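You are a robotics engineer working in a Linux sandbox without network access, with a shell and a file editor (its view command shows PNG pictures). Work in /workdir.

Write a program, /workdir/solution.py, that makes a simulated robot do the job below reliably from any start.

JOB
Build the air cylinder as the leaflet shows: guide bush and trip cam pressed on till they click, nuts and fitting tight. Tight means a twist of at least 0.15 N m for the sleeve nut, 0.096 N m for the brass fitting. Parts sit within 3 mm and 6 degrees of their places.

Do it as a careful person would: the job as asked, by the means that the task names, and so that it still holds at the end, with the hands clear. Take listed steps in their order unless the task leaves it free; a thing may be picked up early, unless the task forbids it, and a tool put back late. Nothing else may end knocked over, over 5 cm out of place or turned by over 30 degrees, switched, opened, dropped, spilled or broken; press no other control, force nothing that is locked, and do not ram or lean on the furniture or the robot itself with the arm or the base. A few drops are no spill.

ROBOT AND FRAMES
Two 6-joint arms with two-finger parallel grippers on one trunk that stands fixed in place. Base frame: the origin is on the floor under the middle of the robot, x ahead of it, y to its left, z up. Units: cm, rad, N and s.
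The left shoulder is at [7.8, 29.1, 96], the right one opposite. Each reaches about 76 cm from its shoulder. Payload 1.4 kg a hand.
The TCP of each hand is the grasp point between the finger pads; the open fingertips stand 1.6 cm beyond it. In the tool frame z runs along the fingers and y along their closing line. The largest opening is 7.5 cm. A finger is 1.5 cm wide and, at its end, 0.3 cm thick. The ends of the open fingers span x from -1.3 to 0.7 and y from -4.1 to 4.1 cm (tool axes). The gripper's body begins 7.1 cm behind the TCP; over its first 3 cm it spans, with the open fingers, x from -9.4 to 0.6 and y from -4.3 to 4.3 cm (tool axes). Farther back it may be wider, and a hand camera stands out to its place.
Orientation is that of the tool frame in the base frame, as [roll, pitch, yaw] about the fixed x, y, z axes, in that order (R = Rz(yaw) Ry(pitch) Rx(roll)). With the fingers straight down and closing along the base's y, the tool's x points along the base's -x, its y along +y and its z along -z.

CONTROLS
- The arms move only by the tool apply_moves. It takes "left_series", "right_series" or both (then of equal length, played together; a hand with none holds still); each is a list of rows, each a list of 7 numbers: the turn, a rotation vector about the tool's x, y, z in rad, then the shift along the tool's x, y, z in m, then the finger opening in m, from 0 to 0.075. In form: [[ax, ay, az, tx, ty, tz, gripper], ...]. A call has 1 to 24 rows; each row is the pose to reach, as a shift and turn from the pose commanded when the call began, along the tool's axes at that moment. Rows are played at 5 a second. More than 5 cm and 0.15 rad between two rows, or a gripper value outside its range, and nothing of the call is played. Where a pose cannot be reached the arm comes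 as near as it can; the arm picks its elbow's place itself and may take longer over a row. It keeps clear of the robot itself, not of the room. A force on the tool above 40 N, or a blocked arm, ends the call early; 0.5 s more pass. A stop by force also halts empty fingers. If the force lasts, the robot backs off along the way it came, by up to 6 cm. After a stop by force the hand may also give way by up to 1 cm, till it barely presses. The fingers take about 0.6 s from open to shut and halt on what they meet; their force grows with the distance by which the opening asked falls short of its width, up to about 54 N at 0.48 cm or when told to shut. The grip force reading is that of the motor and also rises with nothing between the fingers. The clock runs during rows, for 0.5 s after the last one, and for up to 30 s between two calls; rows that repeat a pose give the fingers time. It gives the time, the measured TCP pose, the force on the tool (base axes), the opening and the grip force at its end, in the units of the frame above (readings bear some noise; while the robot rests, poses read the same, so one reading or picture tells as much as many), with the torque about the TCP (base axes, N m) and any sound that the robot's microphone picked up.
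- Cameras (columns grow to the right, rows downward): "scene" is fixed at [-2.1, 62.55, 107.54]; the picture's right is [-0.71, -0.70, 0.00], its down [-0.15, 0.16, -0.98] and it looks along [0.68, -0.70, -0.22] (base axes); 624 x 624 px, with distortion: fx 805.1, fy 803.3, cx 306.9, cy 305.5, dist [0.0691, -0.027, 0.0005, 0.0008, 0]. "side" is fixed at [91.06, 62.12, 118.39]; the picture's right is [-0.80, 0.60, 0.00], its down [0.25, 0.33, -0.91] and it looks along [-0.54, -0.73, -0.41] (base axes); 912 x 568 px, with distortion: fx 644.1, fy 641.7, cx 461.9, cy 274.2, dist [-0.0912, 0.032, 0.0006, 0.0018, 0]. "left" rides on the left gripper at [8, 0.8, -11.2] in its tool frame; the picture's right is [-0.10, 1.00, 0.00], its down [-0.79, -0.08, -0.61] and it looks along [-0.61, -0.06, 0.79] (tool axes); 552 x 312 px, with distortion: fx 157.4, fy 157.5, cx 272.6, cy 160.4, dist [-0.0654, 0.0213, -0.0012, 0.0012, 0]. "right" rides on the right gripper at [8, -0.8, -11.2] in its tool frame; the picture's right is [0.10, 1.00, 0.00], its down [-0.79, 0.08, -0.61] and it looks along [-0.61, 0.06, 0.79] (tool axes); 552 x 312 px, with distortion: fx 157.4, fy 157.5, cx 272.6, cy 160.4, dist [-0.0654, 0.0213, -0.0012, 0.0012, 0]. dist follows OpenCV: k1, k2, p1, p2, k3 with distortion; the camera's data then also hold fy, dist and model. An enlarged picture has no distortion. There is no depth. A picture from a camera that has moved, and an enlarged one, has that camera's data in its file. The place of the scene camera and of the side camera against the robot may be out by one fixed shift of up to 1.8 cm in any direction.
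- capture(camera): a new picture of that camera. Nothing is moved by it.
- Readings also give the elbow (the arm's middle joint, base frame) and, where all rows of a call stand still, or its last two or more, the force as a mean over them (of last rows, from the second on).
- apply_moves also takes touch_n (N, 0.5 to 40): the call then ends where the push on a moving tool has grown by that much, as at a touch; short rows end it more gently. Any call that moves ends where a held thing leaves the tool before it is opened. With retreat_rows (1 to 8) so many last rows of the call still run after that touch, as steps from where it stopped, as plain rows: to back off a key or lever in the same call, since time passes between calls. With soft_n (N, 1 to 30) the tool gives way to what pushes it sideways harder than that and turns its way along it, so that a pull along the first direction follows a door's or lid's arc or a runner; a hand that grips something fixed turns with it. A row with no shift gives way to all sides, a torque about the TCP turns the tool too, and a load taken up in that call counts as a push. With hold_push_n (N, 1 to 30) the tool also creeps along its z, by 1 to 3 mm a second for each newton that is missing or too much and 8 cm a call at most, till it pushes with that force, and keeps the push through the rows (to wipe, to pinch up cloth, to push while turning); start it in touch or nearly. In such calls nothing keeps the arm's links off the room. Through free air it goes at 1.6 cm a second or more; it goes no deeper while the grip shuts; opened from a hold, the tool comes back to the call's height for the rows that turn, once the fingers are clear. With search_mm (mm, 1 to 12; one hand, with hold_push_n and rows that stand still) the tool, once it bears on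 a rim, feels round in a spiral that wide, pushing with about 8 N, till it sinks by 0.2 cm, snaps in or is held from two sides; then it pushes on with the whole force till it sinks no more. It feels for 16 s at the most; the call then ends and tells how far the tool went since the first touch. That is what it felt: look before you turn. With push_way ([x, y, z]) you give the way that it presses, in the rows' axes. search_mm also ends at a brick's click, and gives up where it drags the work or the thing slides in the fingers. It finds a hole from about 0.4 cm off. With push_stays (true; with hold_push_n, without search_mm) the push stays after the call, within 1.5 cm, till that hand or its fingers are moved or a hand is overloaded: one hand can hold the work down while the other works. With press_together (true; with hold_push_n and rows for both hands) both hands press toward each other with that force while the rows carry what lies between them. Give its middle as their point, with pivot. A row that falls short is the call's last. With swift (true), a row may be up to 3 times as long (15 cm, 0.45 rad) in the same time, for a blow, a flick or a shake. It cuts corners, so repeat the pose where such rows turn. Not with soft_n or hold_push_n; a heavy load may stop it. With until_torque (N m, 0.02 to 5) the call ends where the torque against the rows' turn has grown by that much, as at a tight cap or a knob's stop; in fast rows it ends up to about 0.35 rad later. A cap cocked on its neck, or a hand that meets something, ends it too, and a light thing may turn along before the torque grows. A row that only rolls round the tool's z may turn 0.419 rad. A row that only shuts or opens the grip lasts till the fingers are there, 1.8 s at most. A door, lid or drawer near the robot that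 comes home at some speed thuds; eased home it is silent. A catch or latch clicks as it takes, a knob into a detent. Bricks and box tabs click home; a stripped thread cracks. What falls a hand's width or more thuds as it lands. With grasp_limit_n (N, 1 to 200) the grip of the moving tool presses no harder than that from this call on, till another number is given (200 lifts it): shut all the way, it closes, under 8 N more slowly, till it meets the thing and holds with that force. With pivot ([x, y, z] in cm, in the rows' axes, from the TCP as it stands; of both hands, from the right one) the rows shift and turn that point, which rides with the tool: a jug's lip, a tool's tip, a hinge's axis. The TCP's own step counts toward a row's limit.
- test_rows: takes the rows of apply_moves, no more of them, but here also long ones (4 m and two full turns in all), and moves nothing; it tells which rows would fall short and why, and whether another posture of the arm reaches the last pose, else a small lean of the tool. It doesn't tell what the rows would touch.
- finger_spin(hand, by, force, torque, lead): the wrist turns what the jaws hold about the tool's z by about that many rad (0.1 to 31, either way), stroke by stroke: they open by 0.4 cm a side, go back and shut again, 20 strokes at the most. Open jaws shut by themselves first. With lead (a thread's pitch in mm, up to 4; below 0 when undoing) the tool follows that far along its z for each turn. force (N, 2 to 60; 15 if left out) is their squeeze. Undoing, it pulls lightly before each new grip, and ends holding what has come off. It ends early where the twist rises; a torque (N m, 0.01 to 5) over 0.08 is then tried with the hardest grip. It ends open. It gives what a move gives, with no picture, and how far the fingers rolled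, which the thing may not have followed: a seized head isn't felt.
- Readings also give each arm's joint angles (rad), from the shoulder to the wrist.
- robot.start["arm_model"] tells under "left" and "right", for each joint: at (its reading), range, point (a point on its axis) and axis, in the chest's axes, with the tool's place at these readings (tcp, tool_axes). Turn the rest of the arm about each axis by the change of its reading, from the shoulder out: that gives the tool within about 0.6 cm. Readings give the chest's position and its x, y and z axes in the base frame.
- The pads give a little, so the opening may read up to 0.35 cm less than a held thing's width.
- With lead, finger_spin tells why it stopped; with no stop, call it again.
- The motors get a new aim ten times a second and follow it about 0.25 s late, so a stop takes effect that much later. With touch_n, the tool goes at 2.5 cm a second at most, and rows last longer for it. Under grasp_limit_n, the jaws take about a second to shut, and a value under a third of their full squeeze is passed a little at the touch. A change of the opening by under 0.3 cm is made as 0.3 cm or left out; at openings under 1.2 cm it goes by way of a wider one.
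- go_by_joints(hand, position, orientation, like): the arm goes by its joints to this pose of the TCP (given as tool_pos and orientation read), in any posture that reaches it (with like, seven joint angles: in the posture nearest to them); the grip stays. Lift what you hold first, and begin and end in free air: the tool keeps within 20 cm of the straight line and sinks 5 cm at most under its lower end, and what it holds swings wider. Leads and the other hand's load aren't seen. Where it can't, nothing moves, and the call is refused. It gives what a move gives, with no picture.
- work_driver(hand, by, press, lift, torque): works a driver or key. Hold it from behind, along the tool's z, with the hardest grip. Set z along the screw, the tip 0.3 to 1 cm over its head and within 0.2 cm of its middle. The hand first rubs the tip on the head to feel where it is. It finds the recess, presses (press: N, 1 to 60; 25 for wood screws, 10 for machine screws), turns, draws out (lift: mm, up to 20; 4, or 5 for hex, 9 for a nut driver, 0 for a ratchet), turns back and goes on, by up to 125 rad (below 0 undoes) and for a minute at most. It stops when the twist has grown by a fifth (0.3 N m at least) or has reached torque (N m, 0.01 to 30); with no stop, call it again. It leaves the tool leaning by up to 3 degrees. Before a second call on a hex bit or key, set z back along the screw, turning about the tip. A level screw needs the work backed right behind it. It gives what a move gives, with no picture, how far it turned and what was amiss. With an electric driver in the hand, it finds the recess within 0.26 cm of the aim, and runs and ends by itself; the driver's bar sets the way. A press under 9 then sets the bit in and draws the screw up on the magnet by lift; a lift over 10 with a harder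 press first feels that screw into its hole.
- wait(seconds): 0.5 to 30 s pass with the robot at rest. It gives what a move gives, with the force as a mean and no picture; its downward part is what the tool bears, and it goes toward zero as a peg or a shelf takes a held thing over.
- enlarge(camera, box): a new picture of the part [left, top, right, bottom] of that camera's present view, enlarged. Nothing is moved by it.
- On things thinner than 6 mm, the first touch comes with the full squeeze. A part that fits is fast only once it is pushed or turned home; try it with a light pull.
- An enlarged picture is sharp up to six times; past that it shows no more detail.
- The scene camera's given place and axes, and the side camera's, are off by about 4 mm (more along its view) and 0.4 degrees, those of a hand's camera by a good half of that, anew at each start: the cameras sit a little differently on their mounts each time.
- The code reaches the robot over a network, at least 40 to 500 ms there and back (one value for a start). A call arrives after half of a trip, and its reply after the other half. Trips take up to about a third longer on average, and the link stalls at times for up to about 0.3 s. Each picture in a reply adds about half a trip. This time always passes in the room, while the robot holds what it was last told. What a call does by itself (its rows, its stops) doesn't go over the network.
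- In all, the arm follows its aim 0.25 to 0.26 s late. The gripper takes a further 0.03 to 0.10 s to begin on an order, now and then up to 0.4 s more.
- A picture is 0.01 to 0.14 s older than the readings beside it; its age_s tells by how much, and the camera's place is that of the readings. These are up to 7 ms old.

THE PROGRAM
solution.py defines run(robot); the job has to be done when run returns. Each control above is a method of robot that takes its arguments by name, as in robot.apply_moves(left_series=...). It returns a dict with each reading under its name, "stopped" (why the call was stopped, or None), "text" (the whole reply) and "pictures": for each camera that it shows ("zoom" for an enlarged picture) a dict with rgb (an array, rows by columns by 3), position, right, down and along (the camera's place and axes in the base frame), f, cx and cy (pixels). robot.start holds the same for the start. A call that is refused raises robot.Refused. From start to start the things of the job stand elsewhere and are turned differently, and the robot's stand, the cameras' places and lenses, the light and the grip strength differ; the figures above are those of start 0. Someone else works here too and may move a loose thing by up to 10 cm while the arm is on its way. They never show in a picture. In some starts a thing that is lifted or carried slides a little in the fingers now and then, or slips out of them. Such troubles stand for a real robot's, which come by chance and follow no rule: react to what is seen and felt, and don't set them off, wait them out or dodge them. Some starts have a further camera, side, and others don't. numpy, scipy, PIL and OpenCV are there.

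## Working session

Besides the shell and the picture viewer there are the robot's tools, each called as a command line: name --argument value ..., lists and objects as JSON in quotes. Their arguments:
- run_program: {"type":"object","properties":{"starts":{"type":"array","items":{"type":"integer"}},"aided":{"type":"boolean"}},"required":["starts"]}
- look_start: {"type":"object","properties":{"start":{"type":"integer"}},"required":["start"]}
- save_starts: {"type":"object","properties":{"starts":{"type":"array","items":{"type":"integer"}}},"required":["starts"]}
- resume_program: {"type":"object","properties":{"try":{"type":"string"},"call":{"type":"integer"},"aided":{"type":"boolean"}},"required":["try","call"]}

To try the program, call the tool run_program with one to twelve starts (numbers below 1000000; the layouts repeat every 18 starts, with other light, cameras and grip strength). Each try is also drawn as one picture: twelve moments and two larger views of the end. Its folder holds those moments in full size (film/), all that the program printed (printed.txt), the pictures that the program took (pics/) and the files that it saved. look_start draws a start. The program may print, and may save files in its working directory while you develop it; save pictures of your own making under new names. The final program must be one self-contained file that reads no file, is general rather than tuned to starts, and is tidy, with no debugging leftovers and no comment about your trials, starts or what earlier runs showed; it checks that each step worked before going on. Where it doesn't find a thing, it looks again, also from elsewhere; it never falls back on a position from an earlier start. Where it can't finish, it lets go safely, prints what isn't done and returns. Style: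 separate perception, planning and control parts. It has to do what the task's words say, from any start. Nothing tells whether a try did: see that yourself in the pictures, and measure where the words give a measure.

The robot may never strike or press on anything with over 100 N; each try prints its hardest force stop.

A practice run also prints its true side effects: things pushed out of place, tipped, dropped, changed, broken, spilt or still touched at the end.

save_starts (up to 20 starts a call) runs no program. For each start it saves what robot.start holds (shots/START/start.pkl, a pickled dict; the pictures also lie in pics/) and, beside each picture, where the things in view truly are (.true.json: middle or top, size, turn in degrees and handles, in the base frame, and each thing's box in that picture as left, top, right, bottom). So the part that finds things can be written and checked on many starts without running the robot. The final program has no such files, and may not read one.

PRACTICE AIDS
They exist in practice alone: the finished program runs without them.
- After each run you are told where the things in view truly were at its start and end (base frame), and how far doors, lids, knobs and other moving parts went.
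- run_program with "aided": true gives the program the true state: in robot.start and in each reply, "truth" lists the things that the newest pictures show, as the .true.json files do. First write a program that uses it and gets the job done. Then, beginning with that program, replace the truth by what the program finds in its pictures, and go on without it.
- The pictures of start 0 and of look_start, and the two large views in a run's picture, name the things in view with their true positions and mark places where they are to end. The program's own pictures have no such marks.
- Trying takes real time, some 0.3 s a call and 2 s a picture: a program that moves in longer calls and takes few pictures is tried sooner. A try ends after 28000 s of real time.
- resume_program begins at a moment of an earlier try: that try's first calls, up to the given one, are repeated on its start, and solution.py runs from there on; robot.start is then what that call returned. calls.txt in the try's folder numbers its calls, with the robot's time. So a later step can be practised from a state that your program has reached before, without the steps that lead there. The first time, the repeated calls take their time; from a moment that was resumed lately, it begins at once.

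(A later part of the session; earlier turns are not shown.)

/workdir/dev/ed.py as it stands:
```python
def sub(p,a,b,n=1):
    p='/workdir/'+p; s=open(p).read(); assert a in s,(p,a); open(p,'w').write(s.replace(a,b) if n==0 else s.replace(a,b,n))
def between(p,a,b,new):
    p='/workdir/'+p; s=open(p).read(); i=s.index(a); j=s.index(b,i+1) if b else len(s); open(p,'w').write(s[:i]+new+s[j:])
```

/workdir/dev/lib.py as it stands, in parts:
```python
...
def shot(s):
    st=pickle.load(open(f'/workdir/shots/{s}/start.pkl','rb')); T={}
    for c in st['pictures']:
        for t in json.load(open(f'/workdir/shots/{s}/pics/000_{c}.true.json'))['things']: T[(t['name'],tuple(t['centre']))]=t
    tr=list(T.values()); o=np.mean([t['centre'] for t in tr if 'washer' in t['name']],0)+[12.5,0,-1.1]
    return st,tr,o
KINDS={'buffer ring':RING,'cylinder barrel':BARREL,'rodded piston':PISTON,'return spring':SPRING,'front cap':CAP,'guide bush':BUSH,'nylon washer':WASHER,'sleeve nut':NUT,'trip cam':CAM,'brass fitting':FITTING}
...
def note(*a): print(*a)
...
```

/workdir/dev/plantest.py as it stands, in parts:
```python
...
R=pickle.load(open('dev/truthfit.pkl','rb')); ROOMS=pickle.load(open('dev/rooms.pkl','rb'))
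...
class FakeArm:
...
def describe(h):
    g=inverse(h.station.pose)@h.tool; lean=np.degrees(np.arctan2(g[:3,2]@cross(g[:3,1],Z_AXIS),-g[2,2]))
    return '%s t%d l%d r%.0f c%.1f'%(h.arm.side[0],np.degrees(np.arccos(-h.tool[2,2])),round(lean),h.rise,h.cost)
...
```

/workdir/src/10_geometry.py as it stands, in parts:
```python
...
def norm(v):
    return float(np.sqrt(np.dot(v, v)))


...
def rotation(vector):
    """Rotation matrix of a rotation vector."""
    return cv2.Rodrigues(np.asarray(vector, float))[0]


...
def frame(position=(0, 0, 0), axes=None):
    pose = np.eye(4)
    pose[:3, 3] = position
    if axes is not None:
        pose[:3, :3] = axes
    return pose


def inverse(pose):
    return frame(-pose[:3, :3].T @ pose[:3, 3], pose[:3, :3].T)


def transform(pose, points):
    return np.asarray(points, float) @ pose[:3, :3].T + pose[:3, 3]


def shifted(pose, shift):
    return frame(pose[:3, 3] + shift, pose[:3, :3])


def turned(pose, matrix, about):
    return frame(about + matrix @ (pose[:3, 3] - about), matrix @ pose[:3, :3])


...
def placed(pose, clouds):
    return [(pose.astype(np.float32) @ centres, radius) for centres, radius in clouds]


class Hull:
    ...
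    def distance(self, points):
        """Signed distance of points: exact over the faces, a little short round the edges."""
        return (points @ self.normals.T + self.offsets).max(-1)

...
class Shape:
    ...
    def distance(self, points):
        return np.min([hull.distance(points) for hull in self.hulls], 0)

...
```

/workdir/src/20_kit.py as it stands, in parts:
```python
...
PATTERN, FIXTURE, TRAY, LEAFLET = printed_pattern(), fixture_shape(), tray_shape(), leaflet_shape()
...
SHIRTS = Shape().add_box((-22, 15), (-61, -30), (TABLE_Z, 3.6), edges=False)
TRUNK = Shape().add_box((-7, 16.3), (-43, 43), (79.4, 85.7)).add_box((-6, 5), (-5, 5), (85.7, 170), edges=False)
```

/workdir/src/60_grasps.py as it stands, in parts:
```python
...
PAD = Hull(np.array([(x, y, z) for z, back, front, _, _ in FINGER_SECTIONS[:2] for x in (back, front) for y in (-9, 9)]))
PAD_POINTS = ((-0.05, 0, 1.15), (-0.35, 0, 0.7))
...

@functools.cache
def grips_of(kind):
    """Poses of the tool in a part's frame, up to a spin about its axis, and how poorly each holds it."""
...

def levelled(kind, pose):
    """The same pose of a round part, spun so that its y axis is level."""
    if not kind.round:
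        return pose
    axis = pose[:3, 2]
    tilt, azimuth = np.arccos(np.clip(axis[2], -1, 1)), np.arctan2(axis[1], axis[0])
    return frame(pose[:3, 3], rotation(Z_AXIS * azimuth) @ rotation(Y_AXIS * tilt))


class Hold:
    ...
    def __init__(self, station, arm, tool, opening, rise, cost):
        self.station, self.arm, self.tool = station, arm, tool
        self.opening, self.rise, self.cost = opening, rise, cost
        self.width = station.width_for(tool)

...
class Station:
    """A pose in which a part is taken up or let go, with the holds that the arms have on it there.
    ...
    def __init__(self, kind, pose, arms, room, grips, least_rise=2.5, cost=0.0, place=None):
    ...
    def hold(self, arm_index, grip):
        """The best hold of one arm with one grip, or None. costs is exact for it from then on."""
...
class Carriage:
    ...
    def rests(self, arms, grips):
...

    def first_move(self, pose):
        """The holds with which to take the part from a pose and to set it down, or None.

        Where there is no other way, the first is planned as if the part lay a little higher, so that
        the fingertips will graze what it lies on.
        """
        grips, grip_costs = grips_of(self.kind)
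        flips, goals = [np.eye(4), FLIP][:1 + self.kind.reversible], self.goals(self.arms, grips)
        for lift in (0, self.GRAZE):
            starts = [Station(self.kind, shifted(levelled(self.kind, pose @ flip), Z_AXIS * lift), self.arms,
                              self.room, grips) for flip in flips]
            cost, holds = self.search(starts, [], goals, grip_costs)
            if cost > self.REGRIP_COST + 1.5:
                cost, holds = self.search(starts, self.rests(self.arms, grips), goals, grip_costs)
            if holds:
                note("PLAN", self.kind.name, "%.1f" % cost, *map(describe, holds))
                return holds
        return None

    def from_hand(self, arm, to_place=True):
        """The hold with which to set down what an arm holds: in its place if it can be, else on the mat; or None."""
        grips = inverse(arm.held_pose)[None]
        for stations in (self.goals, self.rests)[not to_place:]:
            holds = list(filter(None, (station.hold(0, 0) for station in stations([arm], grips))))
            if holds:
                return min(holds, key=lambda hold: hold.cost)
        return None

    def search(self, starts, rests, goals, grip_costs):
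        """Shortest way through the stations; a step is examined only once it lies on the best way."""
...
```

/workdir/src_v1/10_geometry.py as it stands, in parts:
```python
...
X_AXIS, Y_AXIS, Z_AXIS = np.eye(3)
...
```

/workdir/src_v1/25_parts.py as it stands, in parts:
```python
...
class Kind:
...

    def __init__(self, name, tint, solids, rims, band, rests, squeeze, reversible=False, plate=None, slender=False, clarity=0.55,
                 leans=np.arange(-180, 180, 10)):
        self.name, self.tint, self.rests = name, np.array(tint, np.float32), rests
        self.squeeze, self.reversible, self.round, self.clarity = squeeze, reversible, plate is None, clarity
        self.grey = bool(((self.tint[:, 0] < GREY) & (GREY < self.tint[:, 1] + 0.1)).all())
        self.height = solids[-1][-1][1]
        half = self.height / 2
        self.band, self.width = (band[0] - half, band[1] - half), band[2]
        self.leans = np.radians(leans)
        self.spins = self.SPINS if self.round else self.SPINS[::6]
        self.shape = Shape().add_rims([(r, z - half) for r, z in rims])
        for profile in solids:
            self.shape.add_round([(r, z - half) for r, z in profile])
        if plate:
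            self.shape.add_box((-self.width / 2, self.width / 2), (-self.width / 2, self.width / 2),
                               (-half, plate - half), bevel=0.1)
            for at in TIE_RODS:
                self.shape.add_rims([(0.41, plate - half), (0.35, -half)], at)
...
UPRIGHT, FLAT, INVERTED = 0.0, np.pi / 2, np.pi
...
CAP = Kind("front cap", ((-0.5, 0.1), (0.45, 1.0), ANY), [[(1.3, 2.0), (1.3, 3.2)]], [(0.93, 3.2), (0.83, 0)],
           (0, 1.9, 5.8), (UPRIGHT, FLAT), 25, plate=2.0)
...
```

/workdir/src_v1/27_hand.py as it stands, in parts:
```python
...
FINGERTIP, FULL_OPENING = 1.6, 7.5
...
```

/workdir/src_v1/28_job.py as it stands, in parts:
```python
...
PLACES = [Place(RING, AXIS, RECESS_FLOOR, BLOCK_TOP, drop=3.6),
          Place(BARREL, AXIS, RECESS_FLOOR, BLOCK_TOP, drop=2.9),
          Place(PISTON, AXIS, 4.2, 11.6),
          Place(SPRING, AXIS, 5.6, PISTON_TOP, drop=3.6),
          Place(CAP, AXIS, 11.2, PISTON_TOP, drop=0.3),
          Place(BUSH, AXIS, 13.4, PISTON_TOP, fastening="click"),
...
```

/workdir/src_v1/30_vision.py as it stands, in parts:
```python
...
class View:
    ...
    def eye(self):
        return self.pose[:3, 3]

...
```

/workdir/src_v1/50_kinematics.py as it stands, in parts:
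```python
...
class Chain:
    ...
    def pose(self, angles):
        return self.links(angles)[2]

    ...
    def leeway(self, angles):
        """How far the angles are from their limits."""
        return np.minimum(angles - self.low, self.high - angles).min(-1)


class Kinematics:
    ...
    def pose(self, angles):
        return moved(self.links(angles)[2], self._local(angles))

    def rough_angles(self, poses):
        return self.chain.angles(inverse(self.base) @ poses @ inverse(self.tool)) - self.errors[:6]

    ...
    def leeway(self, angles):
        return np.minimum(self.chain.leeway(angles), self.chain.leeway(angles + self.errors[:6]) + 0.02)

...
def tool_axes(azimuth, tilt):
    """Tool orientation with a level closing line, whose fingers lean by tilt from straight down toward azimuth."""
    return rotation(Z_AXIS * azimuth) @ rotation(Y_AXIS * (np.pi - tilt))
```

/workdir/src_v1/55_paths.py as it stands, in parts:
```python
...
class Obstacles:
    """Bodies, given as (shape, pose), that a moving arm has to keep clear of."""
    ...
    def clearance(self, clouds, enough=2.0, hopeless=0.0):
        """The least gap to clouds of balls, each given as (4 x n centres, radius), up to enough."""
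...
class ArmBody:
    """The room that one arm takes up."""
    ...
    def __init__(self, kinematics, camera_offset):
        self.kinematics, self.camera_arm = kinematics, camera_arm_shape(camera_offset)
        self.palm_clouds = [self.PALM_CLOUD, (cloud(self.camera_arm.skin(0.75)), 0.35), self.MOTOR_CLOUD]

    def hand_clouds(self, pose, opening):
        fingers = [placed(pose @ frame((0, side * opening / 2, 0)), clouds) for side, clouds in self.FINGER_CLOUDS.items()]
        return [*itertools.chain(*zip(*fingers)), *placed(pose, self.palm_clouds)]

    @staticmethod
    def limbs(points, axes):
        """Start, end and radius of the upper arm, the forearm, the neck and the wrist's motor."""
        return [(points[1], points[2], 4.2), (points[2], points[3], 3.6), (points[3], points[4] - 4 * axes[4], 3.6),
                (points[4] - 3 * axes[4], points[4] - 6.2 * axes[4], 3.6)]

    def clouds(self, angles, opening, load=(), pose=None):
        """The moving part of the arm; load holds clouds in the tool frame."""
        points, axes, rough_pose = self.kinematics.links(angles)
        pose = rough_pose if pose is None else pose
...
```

```bash
cd /workdir; export OMP_NUM_THREADS=1 OPENBLAS_NUM_THREADS=1; cat > dev/why.py <<'EOF'
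exec(open('dev/plantest.py').read().split("def job")[0])
s=int(sys.argv[1]); idx=int(sys.argv[2])
st,tr,o=shot(s%18); arms=[FakeArm(st,h,o) for h in('left','right')]
room=[(FIXTURE,np.eye(4)),(SHIRTS,np.eye(4)),*zip((TRUNK,TRAY,LEAFLET),ROOMS[s])]
parts=[[KINDS[r[0]],r[1],None] for r in R[s]]
bodies=lambda p: room+[(q[0].shape,q[1]) for q in parts if q is not p]
target=PLACES[idx]
for i,pl in enumerate(PLACES[:idx+1]):
    if i in (0,idx):
        for p in [p for p in parts if p[0] is target.kind and not p[2]]:
            grips,gc=grips_of(p[0])
            for lift in (0,.22):
                S=Station(p[0],shifted(levelled(p[0],p[1]),Z_AXIS*lift),arms,Obstacles(bodies(p)),grips)
                n=np.isfinite(S.guesses).sum()
                H=[S.hold(a,g) for a in (0,1) for g in range(len(grips))]; H=[h for h in H if h]
                print('step',i,p[1][:3,3],p[1][:3,2],'lift',lift,'reach',n,'holds',len(H),[describe(h) for h in sorted(H,key=lambda h:h.cost)[:4]])
    p=min((p for p in parts if p[0] is pl.kind and not p[2]),key=lambda p:norm(p[1][:3,3]-pl.pose[:3,3]))
    p[1],p[2]=pl.pose,pl
EOF
python3 dev/why.py 29 4 & python3 dev/why.py 20 10; wait
```

```text
step 0 [9.5   4.407 1.588] [ 0.004 -0.     1.   ] lift 0 reach 16 holds 0 []
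step 0 [9.5   4.407 1.588] [ 0.004 -0.     1.   ] lift 0.22 reach 18 holds 0 []
step 4 [9.5   4.407 1.588] [ 0.004 -0.     1.   ] lift 0 reach 16 holds 0 []
step 4 [9.5   4.407 1.588] [ 0.004 -0.     1.   ] lift 0.22 reach 18 holds 0 []
step 0 [ -5.716 -19.362   1.073] [-0.203  0.979  0.001] lift 0 reach 128 holds 87 ['r t0 l-90 r2 c0.0', 'r t0 l-90 r2 c0.0', 'r t0 l-90 r2 c0.0', 'r t0 l-90 r2 c0.0']
step 0 [ -5.716 -19.362   1.073] [-0.203  0.979  0.001] lift 0.22 reach 253 holds 130 ['r t0 l-90 r2 c0.0', 'r t0 l-90 r2 c0.0', 'r t0 l-90 r2 c0.0', 'r t0 l-90 r2 c0.0']
step 0 [-16.463   1.144   1.059] [-0.032  0.999 -0.007] lift 0 reach 95 holds 78 ['l t0 l-90 r2 c0.0', 'l t0 l-90 r2 c0.0', 'l t0 l-90 r2 c0.0', 'l t0 l-90 r2 c0.0']
step 0 [-16.463   1.144   1.059] [-0.032  0.999 -0.007] lift 0.22 reach 230 holds 140 ['l t0 l-90 r2 c0.0', 'l t0 l-90 r2 c0.0', 'l t0 l-90 r2 c0.0', 'l t0 l-90 r2 c0.0']
step 0 [12.729  6.832  1.07 ] [-0.371  0.929 -0.002] lift 0 reach 1 holds 0 []
step 0 [12.729  6.832  1.07 ] [-0.371  0.929 -0.002] lift 0.22 reach 1 holds 0 []
step 0 [-8.192 -5.814  1.066] [-0.216 -0.976 -0.005] lift 0 reach 81 holds 51 ['l t19 l110 r8 c0.0', 'l t45 l157 r4 c0.1', 'r t45 l157 r4 c0.1', 'l t9 l100 r4 c0.2']
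step 0 [-8.192 -5.814  1.066] [-0.216 -0.976 -0.005] lift 0.22 reach 203 holds 117 ['r t15 l-90 r8 c0.0', 'l t17 l100 r2 c0.0', 'l t17 l100 r2 c0.0', 'r t18 l-80 r2 c0.0']
step 10 [ -5.716 -19.362   1.073] [-0.203  0.979  0.001] lift 0 reach 128 holds 87 ['r t0 l-90 r2 c0.0', 'r t0 l-90 r2 c0.0', 'r t0 l-90 r2 c0.0', 'r t0 l-90 r2 c0.0']
step 10 [ -5.716 -19.362   1.073] [-0.203  0.979  0.001] lift 0.22 reach 253 holds 130 ['r t0 l-90 r2 c0.0', 'r t0 l-90 r2 c0.0', 'r t0 l-90 r2 c0.0', 'r t0 l-90 r2 c0.0']
step 10 [-16.463   1.144   1.059] [-0.032  0.999 -0.007] lift 0 reach 95 holds 83 ['l t0 l-90 r2 c0.0', 'l t0 l-90 r2 c0.0', 'l t0 l-90 r2 c0.0', 'l t0 l-90 r2 c0.0']
step 10 [-16.463   1.144   1.059] [-0.032  0.999 -0.007] lift 0.22 reach 230 holds 145 ['l t0 l-90 r2 c0.0', 'l t0 l-90 r2 c0.0', 'l t0 l-90 r2 c0.0', 'l t0 l-90 r2 c0.0']
step 10 [12.729  6.832  1.07 ] [-0.371  0.929 -0.002] lift 0 reach 1 holds 0 []
step 10 [12.729  6.832  1.07 ] [-0.371  0.929 -0.002] lift 0.22 reach 1 holds 0 []
step 10 [-8.192 -5.814  1.066] [-0.216 -0.976 -0.005] lift 0 reach 81 holds 29 ['l t45 l157 r4 c0.1', 'r t45 l157 r4 c0.1', 'l t9 l100 r6 c0.2', 'l t9 l100 r6 c0.3']
step 10 [-8.192 -5.814  1.066] [-0.216 -0.976 -0.005] lift 0.22 reach 203 holds 81 ['l t15 l90 r2 c0.0', 'l t15 l90 r2 c0.0', 'l t17 l100 r2 c0.0', 'l t17 l100 r2 c0.0']
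```

```bash
cd /workdir; export OMP_NUM_THREADS=1 OPENBLAS_NUM_THREADS=1; cat > dev/why2.py <<'EOF'
exec(open('dev/plantest.py').read().split("def job")[0])
for s,P in((20,(12.73,6.83,1.3)),(29,(9.5,4.4,1.5))):
  st,tr,o=shot(s%18); arms=[FakeArm(st,h,o) for h in('left','right')]; print(o, ROOMS[s][2][:3,3], ROOMS[s][2][:2,0])
  for a in arms:
    c=a.chain; print(a.side,c.low,c.high,c.upper,c.fore,c.neck,c.tcp,c.crank)
    for az in range(-90,91,15):
        row=''
        for t in range(0,91,5):
            q=a.kinematics.rough_angles(frame(P,tool_axes(np.radians(az),np.radians(t))))
            l=c.leeway(q); row+='%3d'%(min(99,l*100)) if l>0 else '  .' 
        print('%4d'%az,row)
EOF
python3 dev/why2.py
```

```text
[54.1  6.  74.8] [16.652  1.831  0.25 ] [ 1.    -0.012]
left [-3.019 -1.536  0.54  -1.536 -1.536 -2.059] [2.583 2.059 3.054 1.536 1.536 2.059] 26.401056797029923 25.223048983023443 7.402644271930403 [ 4.404 -0.007 16.63 ] 0.2403463659749503
 -90   .  .  .  .  .  .  .  .  .  .  .  .  .  .  .  .  .  .  .
 -75   .  .  .  .  .  .  .  .  .  .  .  .  .  .  9 21 30 26 24
 -60   .  .  .  .  .  .  .  .  .  . 18 34 46 56 63 61 57 55 46
 -45   .  .  .  .  .  .  .  .  7 32 49 62 72 80 86 79 62 46 31
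 -30   .  .  .  .  .  .  .  . 27 48 63 75 85 92 82 66 51 36 23
 -15   .  .  .  .  .  .  .  . 32 52 67 79 88 94 78 62 47 33 20
   0   .  .  .  .  .  .  .  . 26 47 62 74 84 91 83 67 51 37 23
  15   .  .  .  .  .  .  .  .  4 30 47 60 70 78 84 81 64 48 33
  30   .  .  .  .  .  .  .  .  .  . 13 30 43 52 59 58 55 52 48
  45   .  .  .  .  .  .  .  .  .  .  .  .  .  .  . 12 23 23 20
  60   .  .  .  .  .  .  .  .  .  .  .  .  .  .  .  .  .  .  .
  75   .  .  .  .  .  .  .  .  .  .  .  .  .  .  .  .  .  .  .
  90   .  .  .  .  .  .  .  .  .  .  .  .  .  .  .  .  .  .  .
right [-2.583 -1.536  0.54  -1.536 -1.536 -2.059] [3.019 2.059 3.054 1.536 1.536 2.059] 26.397776421509445 25.228622633826056 7.396439294711215 [ 4.405  0.001 16.63 ] 0.240161764500481
 -90   .  .  .  .  .  .  .  .  .  .  .  .  .  .  .  .  .  .  .
 -75   .  .  .  .  .  .  .  .  .  .  .  .  .  .  .  .  .  .  .
 -60   .  .  .  .  .  .  .  .  .  .  .  .  .  .  .  .  .  .  .
 -45   .  .  .  .  .  .  .  .  .  .  .  .  .  .  .  .  .  .  .
 -30   .  .  .  .  .  .  .  .  .  .  .  .  .  .  .  .  .  .  .
 -15   .  .  .  .  .  .  .  .  .  .  .  .  .  .  .  .  .  .  .
   0   .  .  .  .  .  .  .  .  .  .  .  .  .  .  .  .  .  .  .
  15   .  .  .  .  .  .  .  .  .  .  .  .  .  .  .  .  .  .  .
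  30   .  .  .  .  .  .  .  .  .  .  .  .  .  .  .  .  4  7  4
  45   .  .  .  .  .  .  .  .  .  .  .  .  .  .  .  .  .  2  .
  60   .  .  .  .  .  .  .  .  .  .  .  .  .  .  .  .  .  .  .
  75   .  .  .  .  .  .  .  .  .  .  .  .  .  .  .  .  .  .  .
  90   .  .  .  .  .  .  .  .  .  .  .  .  .  .  .  .  .  .  .
[54.1 -4.  74.8] [18.541 -2.657 -0.069] [0.999 0.037]
left [-3.019 -1.536  0.54  -1.536 -1.536 -2.059] [2.583 2.059 3.054 1.536 1.536 2.059] 26.40279341281903 25.222753616526486 7.399677864954763 [ 4.397  0.001 16.625] 0.23988884085853068
 -90   .  .  .  .  .  .  .  .  .  .  .  .  .  .  .  .  .  .  .
 -75   .  .  .  .  .  .  .  .  .  .  .  . 16 29 39 46 49 48 44
 -60   .  .  .  .  .  .  .  .  .  . 25 42 54 63 70 74 73 57 41
 -45   .  .  .  .  .  .  .  .  . 26 46 60 71 79 85 75 59 45 31
 -30   .  .  .  .  .  .  .  .  7 35 53 66 77 85 84 69 54 40 27
 -15   .  .  .  .  .  .  .  .  1 31 50 63 74 82 87 71 56 42 29
   0   .  .  .  .  .  .  .  .  . 13 35 50 62 70 77 81 67 51 37
  15   .  .  .  .  .  .  .  .  .  .  . 19 34 45 53 58 61 60 51
  30   .  .  .  .  .  .  .  .  .  .  .  .  .  .  .  9 18 21 12
  45   .  .  .  .  .  .  .  .  .  .  .  .  .  .  .  .  .  .  .
  60   .  .  .  .  .  .  .  .  .  .  .  .  .  .  .  .  .  .  .
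  75   .  .  .  .  .  .  .  .  .  .  .  .  .  .  .  .  .  .  .
  90   .  .  .  .  .  .  .  .  .  .  .  .  .  .  .  .  .  .  .
right [-2.583 -1.536  0.54  -1.536 -1.536 -2.059] [3.019 2.059 3.054 1.536 1.536 2.059] 26.404849933298237 25.222836874546843 7.394612033434327 [ 4.401  0.003 16.632] 0.239945563573422
 -90   .  .  .  .  .  .  .  .  .  .  .  .  .  .  .  .  .  .  .
 -75   .  .  .  .  .  .  .  .  .  .  .  .  .  .  .  .  .  .  .
 -60   .  .  .  .  .  .  .  .  .  .  .  .  .  .  .  .  .  .  .
 -45   .  .  .  .  .  .  .  .  .  .  .  .  .  .  .  .  .  .  .
 -30   .  .  .  .  .  .  .  .  .  .  .  .  .  .  .  .  9 13  2
 -15   .  .  .  .  .  .  .  .  .  .  . 11 28 40 49 54 57 56 52
   0   .  .  .  .  .  .  .  .  .  5 30 46 58 67 73 78 69 53 39
  15   .  .  .  .  .  .  .  .  . 26 46 60 71 80 86 73 58 43 30
  30   .  .  .  .  .  .  .  .  . 30 49 63 74 83 86 70 55 41 28
  45   .  .  .  .  .  .  .  .  . 22 43 57 68 77 83 75 60 46 32
  60   .  .  .  .  .  .  .  .  .  . 21 39 52 61 68 72 74 58 42
  75   .  .  .  .  .  .  .  .  .  .  .  . 12 27 37 44 47 47 42
  90   .  .  .  .  .  .  .  .  .  .  .  .  .  .  .  .  .  .  .
```

```bash
cd /workdir; export OMP_NUM_THREADS=1 OPENBLAS_NUM_THREADS=1; cat dev/ed.py; grep -n "kind.band\|\.band\b" src/*.py; python3 - <<'EOF'
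exec(open('dev/ed.py').read())
between('src/60_grasps.py','@functools.cache','def levelled','''def grips_across(kind, low, high, width):
    """Poses of the tool that grip a part across its axis between two heights, each with its cost."""
    line, needed = np.outer(np.linspace(low, high, 60), Z_AXIS), min(high - low, 1.2)
    levels = [level for index, level in enumerate(np.arange(high + 0.25, low - 0.3, -0.25))
              if min(high - level, level - low) < 0.8 or index % 5 == 0]
    part = Obstacles([(kind.shape, np.eye(4))])
    for lean, level, pad in itertools.product(kind.leans, levels, PAD_POINTS):
        axes = tool_axes(0, lean)
        pose = frame(Z_AXIS * level - axes @ pad, axes)
        contact = (PAD.distance(transform(inverse(pose), line)) < -0.08).mean() * (high - low)
        if (contact > min(0.5, 0.7 * needed) and part.clearance(placed(pose, [ArmBody.PALM_CLOUD]), 0.6) > 0.5
                and part.clearance(ArmBody.finger_clouds(pose, width + 0.7), 0.2) > 0.1):
            yield pose, 1.5 * max(0, 1 - contact / needed) + 0.15 * (pad[2] > 1)


@functools.cache
def grips_of(kind, makeshift=False):
    """Poses of the tool in a part's frame, up to a spin about its axis, and how poorly each holds it.

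    The makeshift ones take a part by its knob, or else askew.
    """
    grips = list(grips_across(kind, *kind.band, kind.width))
    if FLAT in kind.rests and kind.height < FULL_OPENING - 1.2:
        ends = [rotation(X_AXIS * side * np.pi / 2) for side in (-1, 1)]
        grips += [(frame(-axes @ pad, axes), 1.0) for axes in ends for pad in PAD_POINTS]
    if makeshift and kind.knob:
        grips += [(frame(axes=rotation(Z_AXIS * spin)) @ pose, cost + 2)
                  for pose, cost in grips_across(kind, *kind.knob) for spin in kind.SPINS[:6]]
    elif makeshift:
        grips += [(turned(pose, rotation(X_AXIS * skew), Z_AXIS * pad_level(pose)), cost + 2 + 5 * abs(skew))
                  for pose, cost in grips for skew in (-0.4, -0.2, 0.2, 0.4)]
    return tuple(map(np.array, zip(*grips)))


def pad_level(grips):
    return grips[..., 2, 3] + grips[..., 2, :3] @ PAD_POINTS[1]


def grip_width(kind, grips):
    """How wide a part is between the fingers, for one or many poses of the tool in its frame."""
    across = np.where(pad_level(grips) > kind.knob[0] + 0.45, kind.knob[2], kind.width) if kind.knob else kind.width
    return np.where(np.abs(grips[..., 2, 1]) > 0.7, kind.height, across)


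''')
between('src/55_paths.py','    def hand_clouds','    @staticmethod\n    def limbs','''    @classmethod
    def finger_clouds(cls, pose, opening):
        fingers = [placed(pose @ frame((0, side * opening / 2, 0)), clouds)
                   for side, clouds in cls.FINGER_CLOUDS.items()]
        return list(itertools.chain(*zip(*fingers)))

    def hand_clouds(self, pose, opening):
        return self.finger_clouds(pose, opening) + placed(pose, self.palm_clouds)

''')
sub('src/25_parts.py','''    def __init__(self, name, tint, solids, rims, band, rests, squeeze, reversible=False, plate=None, slender=False, clarity=0.55,
                 leans=np.arange(-180, 180, 10)):''','''    def __init__(self, name, tint, solids, rims, band, rests, squeeze, reversible=False, plate=None, slender=False,
                 clarity=0.55, leans=np.arange(-180, 180, 10)):''')
sub('src/25_parts.py','''        self.leans = np.radians(leans)
''','''        self.knob = plate and (plate - half, half, 2 * solids[0][0][0])
        self.leans = np.radians(leans)
''')
between('src/60_grasps.py','    def first_move','    def from_hand','''    def first_move(self, pose):
        """The holds with which to take the part from a pose and to set it down, or None.

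        Where there is no other way, the first is planned as if the part lay a little higher, so that
        the fingertips will graze what it lies on; and at last makeshift grips are tried.
        """
        flips = [np.eye(4), FLIP][:1 + self.kind.reversible]
        for lift, makeshift in ((0, False), (self.GRAZE, False), (self.GRAZE, True)):
            grips, grip_costs = grips_of(self.kind, makeshift)
            goals = self.goals(self.arms, grips)
            starts = [Station(self.kind, shifted(levelled(self.kind, pose @ flip), Z_AXIS * lift), self.arms,
                              self.room, grips) for flip in flips]
            cost, holds = self.search(starts, [], goals, grip_costs)
            if cost > self.REGRIP_COST + 1.5:
                cost, holds = self.search(starts, self.rests(self.arms, grips), goals, grip_costs)
            if holds:
                note("PLAN", self.kind.name, "%.1f" % cost, *map(describe, holds))
                return holds
        return None

''')
EOF
python3 - <<'EOF'
import os; os.chdir('/workdir')
exec(open('dev/lib.py').read())
for k in KINDS.values():
    t=time.time(); g,c=grips_of(k); t1=time.time(); m,_=grips_of(k,True)
    print(k.name,len(g),len(m),'%.1f %.1f'%(t1-t,time.time()-t1), np.unique(grip_width(k,g),return_counts=True), np.unique(grip_width(k,m),return_counts=True))
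    if k is CAP:
        print(np.sort(pad_level(g))[-12:], np.sort(pad_level(m[len(g):]))[:12*6:6], k.knob)
EOF
```

```text
def sub(p,a,b,n=1):
    p='/workdir/'+p; s=open(p).read(); assert a in s,(p,a); open(p,'w').write(s.replace(a,b) if n==0 else s.replace(a,b,n))
def between(p,a,b,new):
    p='/workdir/'+p; s=open(p).read(); i=s.index(a); j=s.index(b,i+1) if b else len(s); open(p,'w').write(s[:i]+new+s[j:])
src/25_parts.py:24:        self.band, self.width = (band[0] - half, band[1] - half), band[2]
src/60_grasps.py:18:    low, high = kind.band
buffer ring 695 3475 0.2 0.4 (array([3.2]), array([695])) (array([3.2]), array([3475]))
barrel 855 4275 0.3 0.5 (array([4.4]), array([855])) (array([4.4]), array([4275]))
piston 710 3550 0.3 0.5 (array([1.16]), array([710])) (array([1.16]), array([3550]))
spring 881 4405 0.2 0.5 (array([2.4, 5.9]), array([877,   4])) (array([2.4, 5.9]), array([4385,   20]))
front cap 662 950 0.2 0.4 (array([3.2, 5.8]), array([  4, 658])) (array([2.6, 3.2, 5.8]), array([288,   4, 658]))
[0.55  0.55  0.55  0.55  0.55  0.569 0.575 0.588 0.59  0.736 0.785 0.819] [1.35  1.4   1.409 1.42  1.491 1.502 1.55  1.59  1.595 1.6   1.6   1.6  ] (0.3999999999999999, 1.6, 2.6)
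guide bush 370 1850 0.1 0.2 (array([1.9, 2.3]), array([  4, 366])) (array([1.9, 2.3]), array([  20, 1830]))
washer 270 1350 0.1 0.1 (array([1.6]), array([270])) (array([1.6]), array([1350]))
sleeve nut 444 2220 0.1 0.3 (array([2.2, 3. ]), array([440,   4])) (array([2.2, 3. ]), array([2200,   20]))
trip cam 583 2915 0.2 0.3 (array([2.4]), array([583])) (array([2.4]), array([2915]))
brass fitting 583 2915 0.2 0.3 (array([1.8, 3.3]), array([579,   4])) (array([1.8, 3.3]), array([2895,   20]))
```

```bash
cd /workdir; export OMP_NUM_THREADS=1 OPENBLAS_NUM_THREADS=1; sed -i 's/kind.knob\[0\] + 0.45/kind.knob[0] + 0.7/' src/60_grasps.py; time V=1 N=14 python3 dev/plantest.py 20 29 | cut -c1-200
```

```text
11 x54 44s ring 6.0x2 t62 d1.5 13s r t43 l43 r6 c0.1 > r t42 l43 r4 c1.3 | r t62 l63 r2 c1.4 > r t62 l63 r12 c3.1
, barr 2.6 t40 d2.9 5s r t39 l40 r2 c0.1 > r t40 l40 r10 c2.5
, pist 0.2 t50 1s l t49 l50 r2 c0.1 > l t50 l50 r12 c0.1
, spri 2.4 t40 d1.5 6s r t40 l40 r2 c0.1 > r t40 l40 r11 c2.3
, cap 0.9 t50 GRAZE 4s l t49 l50 r10 c0.1 > l t50 l50 r7 c0.8
, bush 1.2 t50 0s l t50 l50 r2 c0.1 > l t50 l50 r5 c1.1 <press l t90 l90 r6 c1.6>
, wash 2.8 t40 d0.6 1s r t38 l40 r2 c1.2 > r t40 l40 r4 c1.6
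, wash 3.1 t40 d0.6 1s r t39 l40 r2 c1.2 > r t40 l40 r4 c2.0
, wash 2.3 t50 d0.6 2s r t49 l50 r2 c1.2 > r t50 l50 r4 c1.1
, wash 2.3 t50 d0.6 2s r t49 l50 r2 c1.2 > r t50 l50 r4 c1.1
, nut 2.6 t49 0s r t39 l-50 r2 c0.5 > r t49 l-50 r4 c2.1 <1.4 rt40 1s>
, nut 0.3 t59 0s r t29 l-60 r2 c0.0 > r t59 l-60 r4 c0.2 <1.9 rt40 1s>
, nut 0.6x2 t59 3s l t49 l-130 r2 c0.1 > l t39 l-130 r2 c0.2 | l t30 l60 r2 c0.2 > l t59 l60 r4 c0.1 <2.2 lt80 0s>
, nut 0.2 t70 0s r t20 l70 r2 c0.0 > r t70 l70 r4 c0.2 <2.0 rt40 1s> TIGHTEN <2.0 rt40 1s> <2.1 rt40 1s> <2.2 lt80 1s> <1.4 rt40 1s>

2 x54 47s ring 5.2x2 t42 d0.9 11s r t49 l50 r2 c0.2 > r t50 l50 r2 c1.4 | l t42 l-42 r2 c1.7 > l t42 l-42 r12 c2.0
, barr 3.6x2 t40 d2.9 14s l t51 l-40 r8 c0.1 > l t40 l-40 r6 c0.5 | l t40 l40 r2 c0.5 > l t40 l40 r10 c2.5
, pist 0.1 t40 1s l t39 l40 r2 c0.1 > l t40 l40 r12 c0.1
, spri 2.4 t40 d1.5 4s l t40 l40 r2 c0.1 > l t40 l40 r11 c2.3
, cap 0.4 t29 0s l t30 l30 r2 c0.0 > l t29 l30 r7 c0.4
, bush 1.2 t50 0s l t49 l50 r2 c0.1 > l t50 l50 r5 c1.1 <press l t40 l-40 r6 c1.5>
, wash 3.2 t29 d0.6 1s l t30 l30 r2 c1.1 > l t29 l30 r4 c2.1
, wash 2.8 t40 d0.6 1s l t40 l40 r2 c1.2 > l t40 l40 r4 c1.6
, wash 2.3 t20 d0.6 2s l t20 l20 r2 c1.1 > l t20 l20 r4 c1.2
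, wash 2.3 t50 d0.6 2s l t50 l50 r2 c1.2 > l t50 l50 r4 c1.1
, nut 0.8 t41 GRAZE 7s l t50 l-40 r2 c0.1 > l t41 l-40 r4 c0.7 <2.0 lt40 1s>
, nut 3.0 t90 0s l t0 l90 r2 c1.2 > l t90 l90 r4 c1.8 <1.4 lt40 1s>
, nut 0.2 t40 0s l t50 l-40 r2 c0.1 > l t40 l-40 r4 c0.1 <2.6 lt40 0s>
, nut 0.4 t90 0s r t0 l90 r2 c0.0 > r t90 l90 r4 c0.4 <2.2 rt80 0s> TIGHTEN <2.1 rt70 0s> <2.6 lt40 0s> <2.1 lt40 1s> <1.4 lt40 1s>

real	0m49.021s
user	1m29.600s
sys	0m2.328s
```

```bash
cd /workdir; grep -h "reply:" runs/01*/log.txt | sed 's/^.*reply: //' | sed 's/[0-9]\+\(\.[0-9]\+\)\?/N/g' | sort | uniq -c | sort -rn | cut -c1-420 | head -30
```

```text
    291 None {"left joints allow a turn about the tool's z of": [N, -N]}
    206 None {"right joints allow a turn about the tool's z of": [N, -N]}
      6 stopped in row N (right hand): the torque grew by the amount asked; the commanded pose is now the measured one {}
      3 stopped in row N (left hand): the torque grew by the amount asked; the commanded pose is now the measured one {}
      3 None {'left hand out of reach, approached as far as the arm can': "row N (row N: the arm can't take that pose from this posture; short by N cm and N rad)"}
      3 None {'heard': 'snap'}
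      3 None {"right joints allow a turn about the tool's z of": [N, N]}
      2 stopped in row N (left hand): the held thing left the tool; the commanded pose is now the measured one {}
      2 None {"left joints allow a turn about the tool's z of": [N, N]}
      1 stopped in row N (right hand): the force on the tool changed by as much as was asked; the commanded pose now lies on the row's line, as far along as the tool got {}
      1 stopped in row N (left hand): the force on the tool changed by as much as was asked; the commanded pose now lies on the row's line, as far along as the tool got {"left joints allow a turn about the tool's z of": [N, -N]}
      1 None {'heard': 'thud'}
```

```bash
cd /workdir; ls runs; cat dev/e10.py | head -120
```

```text
001_start0
003_start0
004_start10
004_start11
004_start13
004_start14
004_start16
004_start3
004_start4
004_start5
004_start7
004_start9
005_start0
005_start11
005_start13
006_start10
006_start11
006_start9
007_start0
007_start15
008_start19
008_start31
009_start19
009_start31
010_start18
010_start20
010_start21
010_start22
010_start23
010_start24
010_start25
010_start26
011_start27
011_start28
011_start29
011_start30
011_start32
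011_start33
011_start34
011_start35
012_start46
012_start52
013_start52
014_start46
015_start52
016_start46
017_start44
017_start46
017_start53
018_start44
import traceback
def truth_of(kind, near):
    ts = [t for t in _TRUTH["now"] if _NAMES.get(t["name"]) is kind]
    if not ts: return "true none"
    t = min(ts, key=lambda t: norm(t["centre"] - _TRUTH["origin"] - near))
    extra = {k: v for k, v in t.items() if k not in ("name", "centre", "size", "yaw", "tilt", "foot_top_z", "box")}
    return "true %s yaw %s tilt %s %s" % ((t["centre"] - _TRUTH["origin"]).round(2), t.get("yaw"), t.get("tilt"), extra or "")

def to_final(job, place):
    H = job.handler
    part = next(p for p in job.scene.loose(place.kind) if p.pose is not None)
    while True:
        cost, holds = Carriage(place, job.rig.arms, job.scene.bodies(without=part)).first_move(part.pose)
        note("PLAN", place.kind.name, "%.1f" % cost, *map(describe, holds or []))
        source, target = holds
        final = norm(target.station.pose[:2, 3] - place.pose[:2, 3]) < 0.01
        H.take(part, source)
        if final: break
        H.bring(target); H.let_go(target); H.see_lying(target.arm, part, target.station.pose, 0.25, 0.1)
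    arm, kind = target.arm, place.kind
    job.surveyor.go(arm, arm.kinematics.angles(target.top))
    H.see_held(arm)
    tool = carried_along(kind, target.tool @ arm.held_pose, place.pose, 0.01) @ target.tool
    foot = transform(arm.held_pose, -Z_AXIS * kind.height / 2)
    over = shifted(tool, Z_AXIS * (place.depth + 0.3))
    arm.glide(over, 0.7); arm.settle(over, (0.06, 0.06, 0.25), foot)
    def status(what):
        note(what, "read foot", transform(arm.pose, foot), "F", arm.reading("wrist_force"), "T", arm.reading("torque"), "w", arm.opening, truth_of(kind, place.pose[:3, 3]))
    status("over")
    return part, target, arm, tool, foot, status

def down(arm):
    return (-arm.pose[2, :3]).tolist()

def screw_test(job, place, strokes):
    H, kind = job.handler, place.kind
    part, target, arm, tool, foot, status = to_final(job, place)
    arm.glide(shifted(tool, Z_AXIS * (place.depth - 0.3)), 0.3); status("entered")
    for f in (3, 6):
        arm.play([arm.command] * 8, hold_push_n=f, push_way=down(arm)); status("pushed %d" % f)
    H.see_held(arm, 0.1, 0.03)
    centre, room, now = place.pose[:3, 3], Obstacles(job.scene.bodies()), arm.pose
    turn = 0
    while turn < 2.5 and is_free(arm, turned(now, rotation(-Z_AXIS * (turn + 0.1)), centre), kind.width + 0.8, room, 0.2):
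        turn += 0.1
    note("first turn", turn)
    if turn:
        rows = [arm.command_for(turned(now, rotation(-Z_AXIS * a), centre)) for a in np.arange(0.1, turn + 0.01, 0.1)]
        arm.play(rows, hold_push_n=4, push_way=down(arm)); status("first turn")
    keep = arm.pose
    arm.glide(shifted(keep, Z_AXIS * 0.35)); status("pulled 0.35")
    arm.play([arm.command] * 8, hold_push_n=3, push_way=down(arm)); status("pushed back")
    H.let_go(target); status("let go")
    H.see_lying(arm, part, part.pose, 0.2, 0.1)
    S = best_stroke(place, job.rig.arms, job.scene.bodies(without=part))
    note("stroke", describe(S.hold), S.back, S.on)
    arm, opening = S.hold.arm, kind.width + 0.9
    arm.set_opening(S.hold.opening)
    job.surveyor.go(arm, arm.kinematics.angles(S.hold.top))
    H.see_lying(arm, part, part.pose, 0.1, 0.05)
    height = part.pose[2, 3] - centre[2]
    def at(angle): return turned(shifted(S.hold.tool, Z_AXIS * (height - place.depth)), rotation(Z_AXIS * angle), centre)
    def arc(a, b, step): return [arm.command_for(at(x)) for x in np.linspace(a, b, int(abs(b - a) / step) + 2)[1:]]
    arm.glide(at(0), 0.6); arm.settle(at(0), (0.1, 0.1, 0.15))
    arm.play(arc(0, S.back, 0.14), [opening] * 30)
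    tight = 0
    for k in range(strokes):
        arm.set_opening(0, grasp_limit_n=15)
        if arm.opening < kind.width - 0.5: note("empty"); break
        done = arm.play(arc(S.back, -S.on, 0.14), until_torque=(0.08, 0.12, 0.16, 0.2, 0.25, 0.3, 0.4, 0.5, 0.7)[tight], **(dict(hold_push_n=3, push_way=down(arm)) if k < 4 else {}))
        note("turn", k, tight, done, "miss", difference(arm.pose, at(-S.on)), "F", arm.reading("wrist_force"), "T", arm.reading("torque"), "w", arm.opening, truth_of(kind, centre))
        reached = -S.on + rotation_vector(arm.pose[:3, :3] @ at(-S.on)[:3, :3].T)[2]
        height = height - 0.1 * (S.back - reached) / 6.28 if not tight else height
        tight += not done
        arm.set_opening(opening)
        rows = arc(reached, S.back, 0.25)
        arm.play(rows, swift=True)
        if tight > 8: break
    arm.play(arc(S.back, 0, 0.14))
    arm.glide(shifted(at(0), Z_AXIS * S.hold.rise))
    H.see_lying(arm, part, shifted(place.pose, Z_AXIS * height), 0.3, 0.05)
    part.seated = True

def cam_test(job, place):
    part, target, arm, tool, foot, status = to_final(job, place)
    arm.glide(shifted(tool, Z_AXIS * (place.depth - 0.3)), 0.3); status("entered")
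    for f in (3, 6, 10, 14, 18, 24):
        arm.play([arm.command] * 7, hold_push_n=f, push_way=down(arm), grasp_limit_n=45); status("pushed %d" % f)
        if "snap" in job.rig.readings["text"]: break
    job.handler.let_go(target); status("let go")
    job.handler.see_lying(arm, part, part.pose, 0.2, 0.1)
    part.seated = True

def attempt(f, *a):
    try:
        f(*a)
    except Exception:
        note(traceback.format_exc())

def run(robot):
    job = Job(robot)
    job.surveyor.first_survey()
    save_state(job, "0")
    x = job.surveyor.kit_origin[0]
    if 46.5 < x < 51.5:
        attempt(screw_test, job, PLACES[15], 60)
        return
    for i, place in enumerate(PLACES[:5] + [PLACES[8]]):
        job.fit_in(place)
        save_state(job, str(i + 1))
    attempt(cam_test, job, PLACES[14])
    save_state(job, "cam")
    attempt(screw_test, job, PLACES[12], 50)
```

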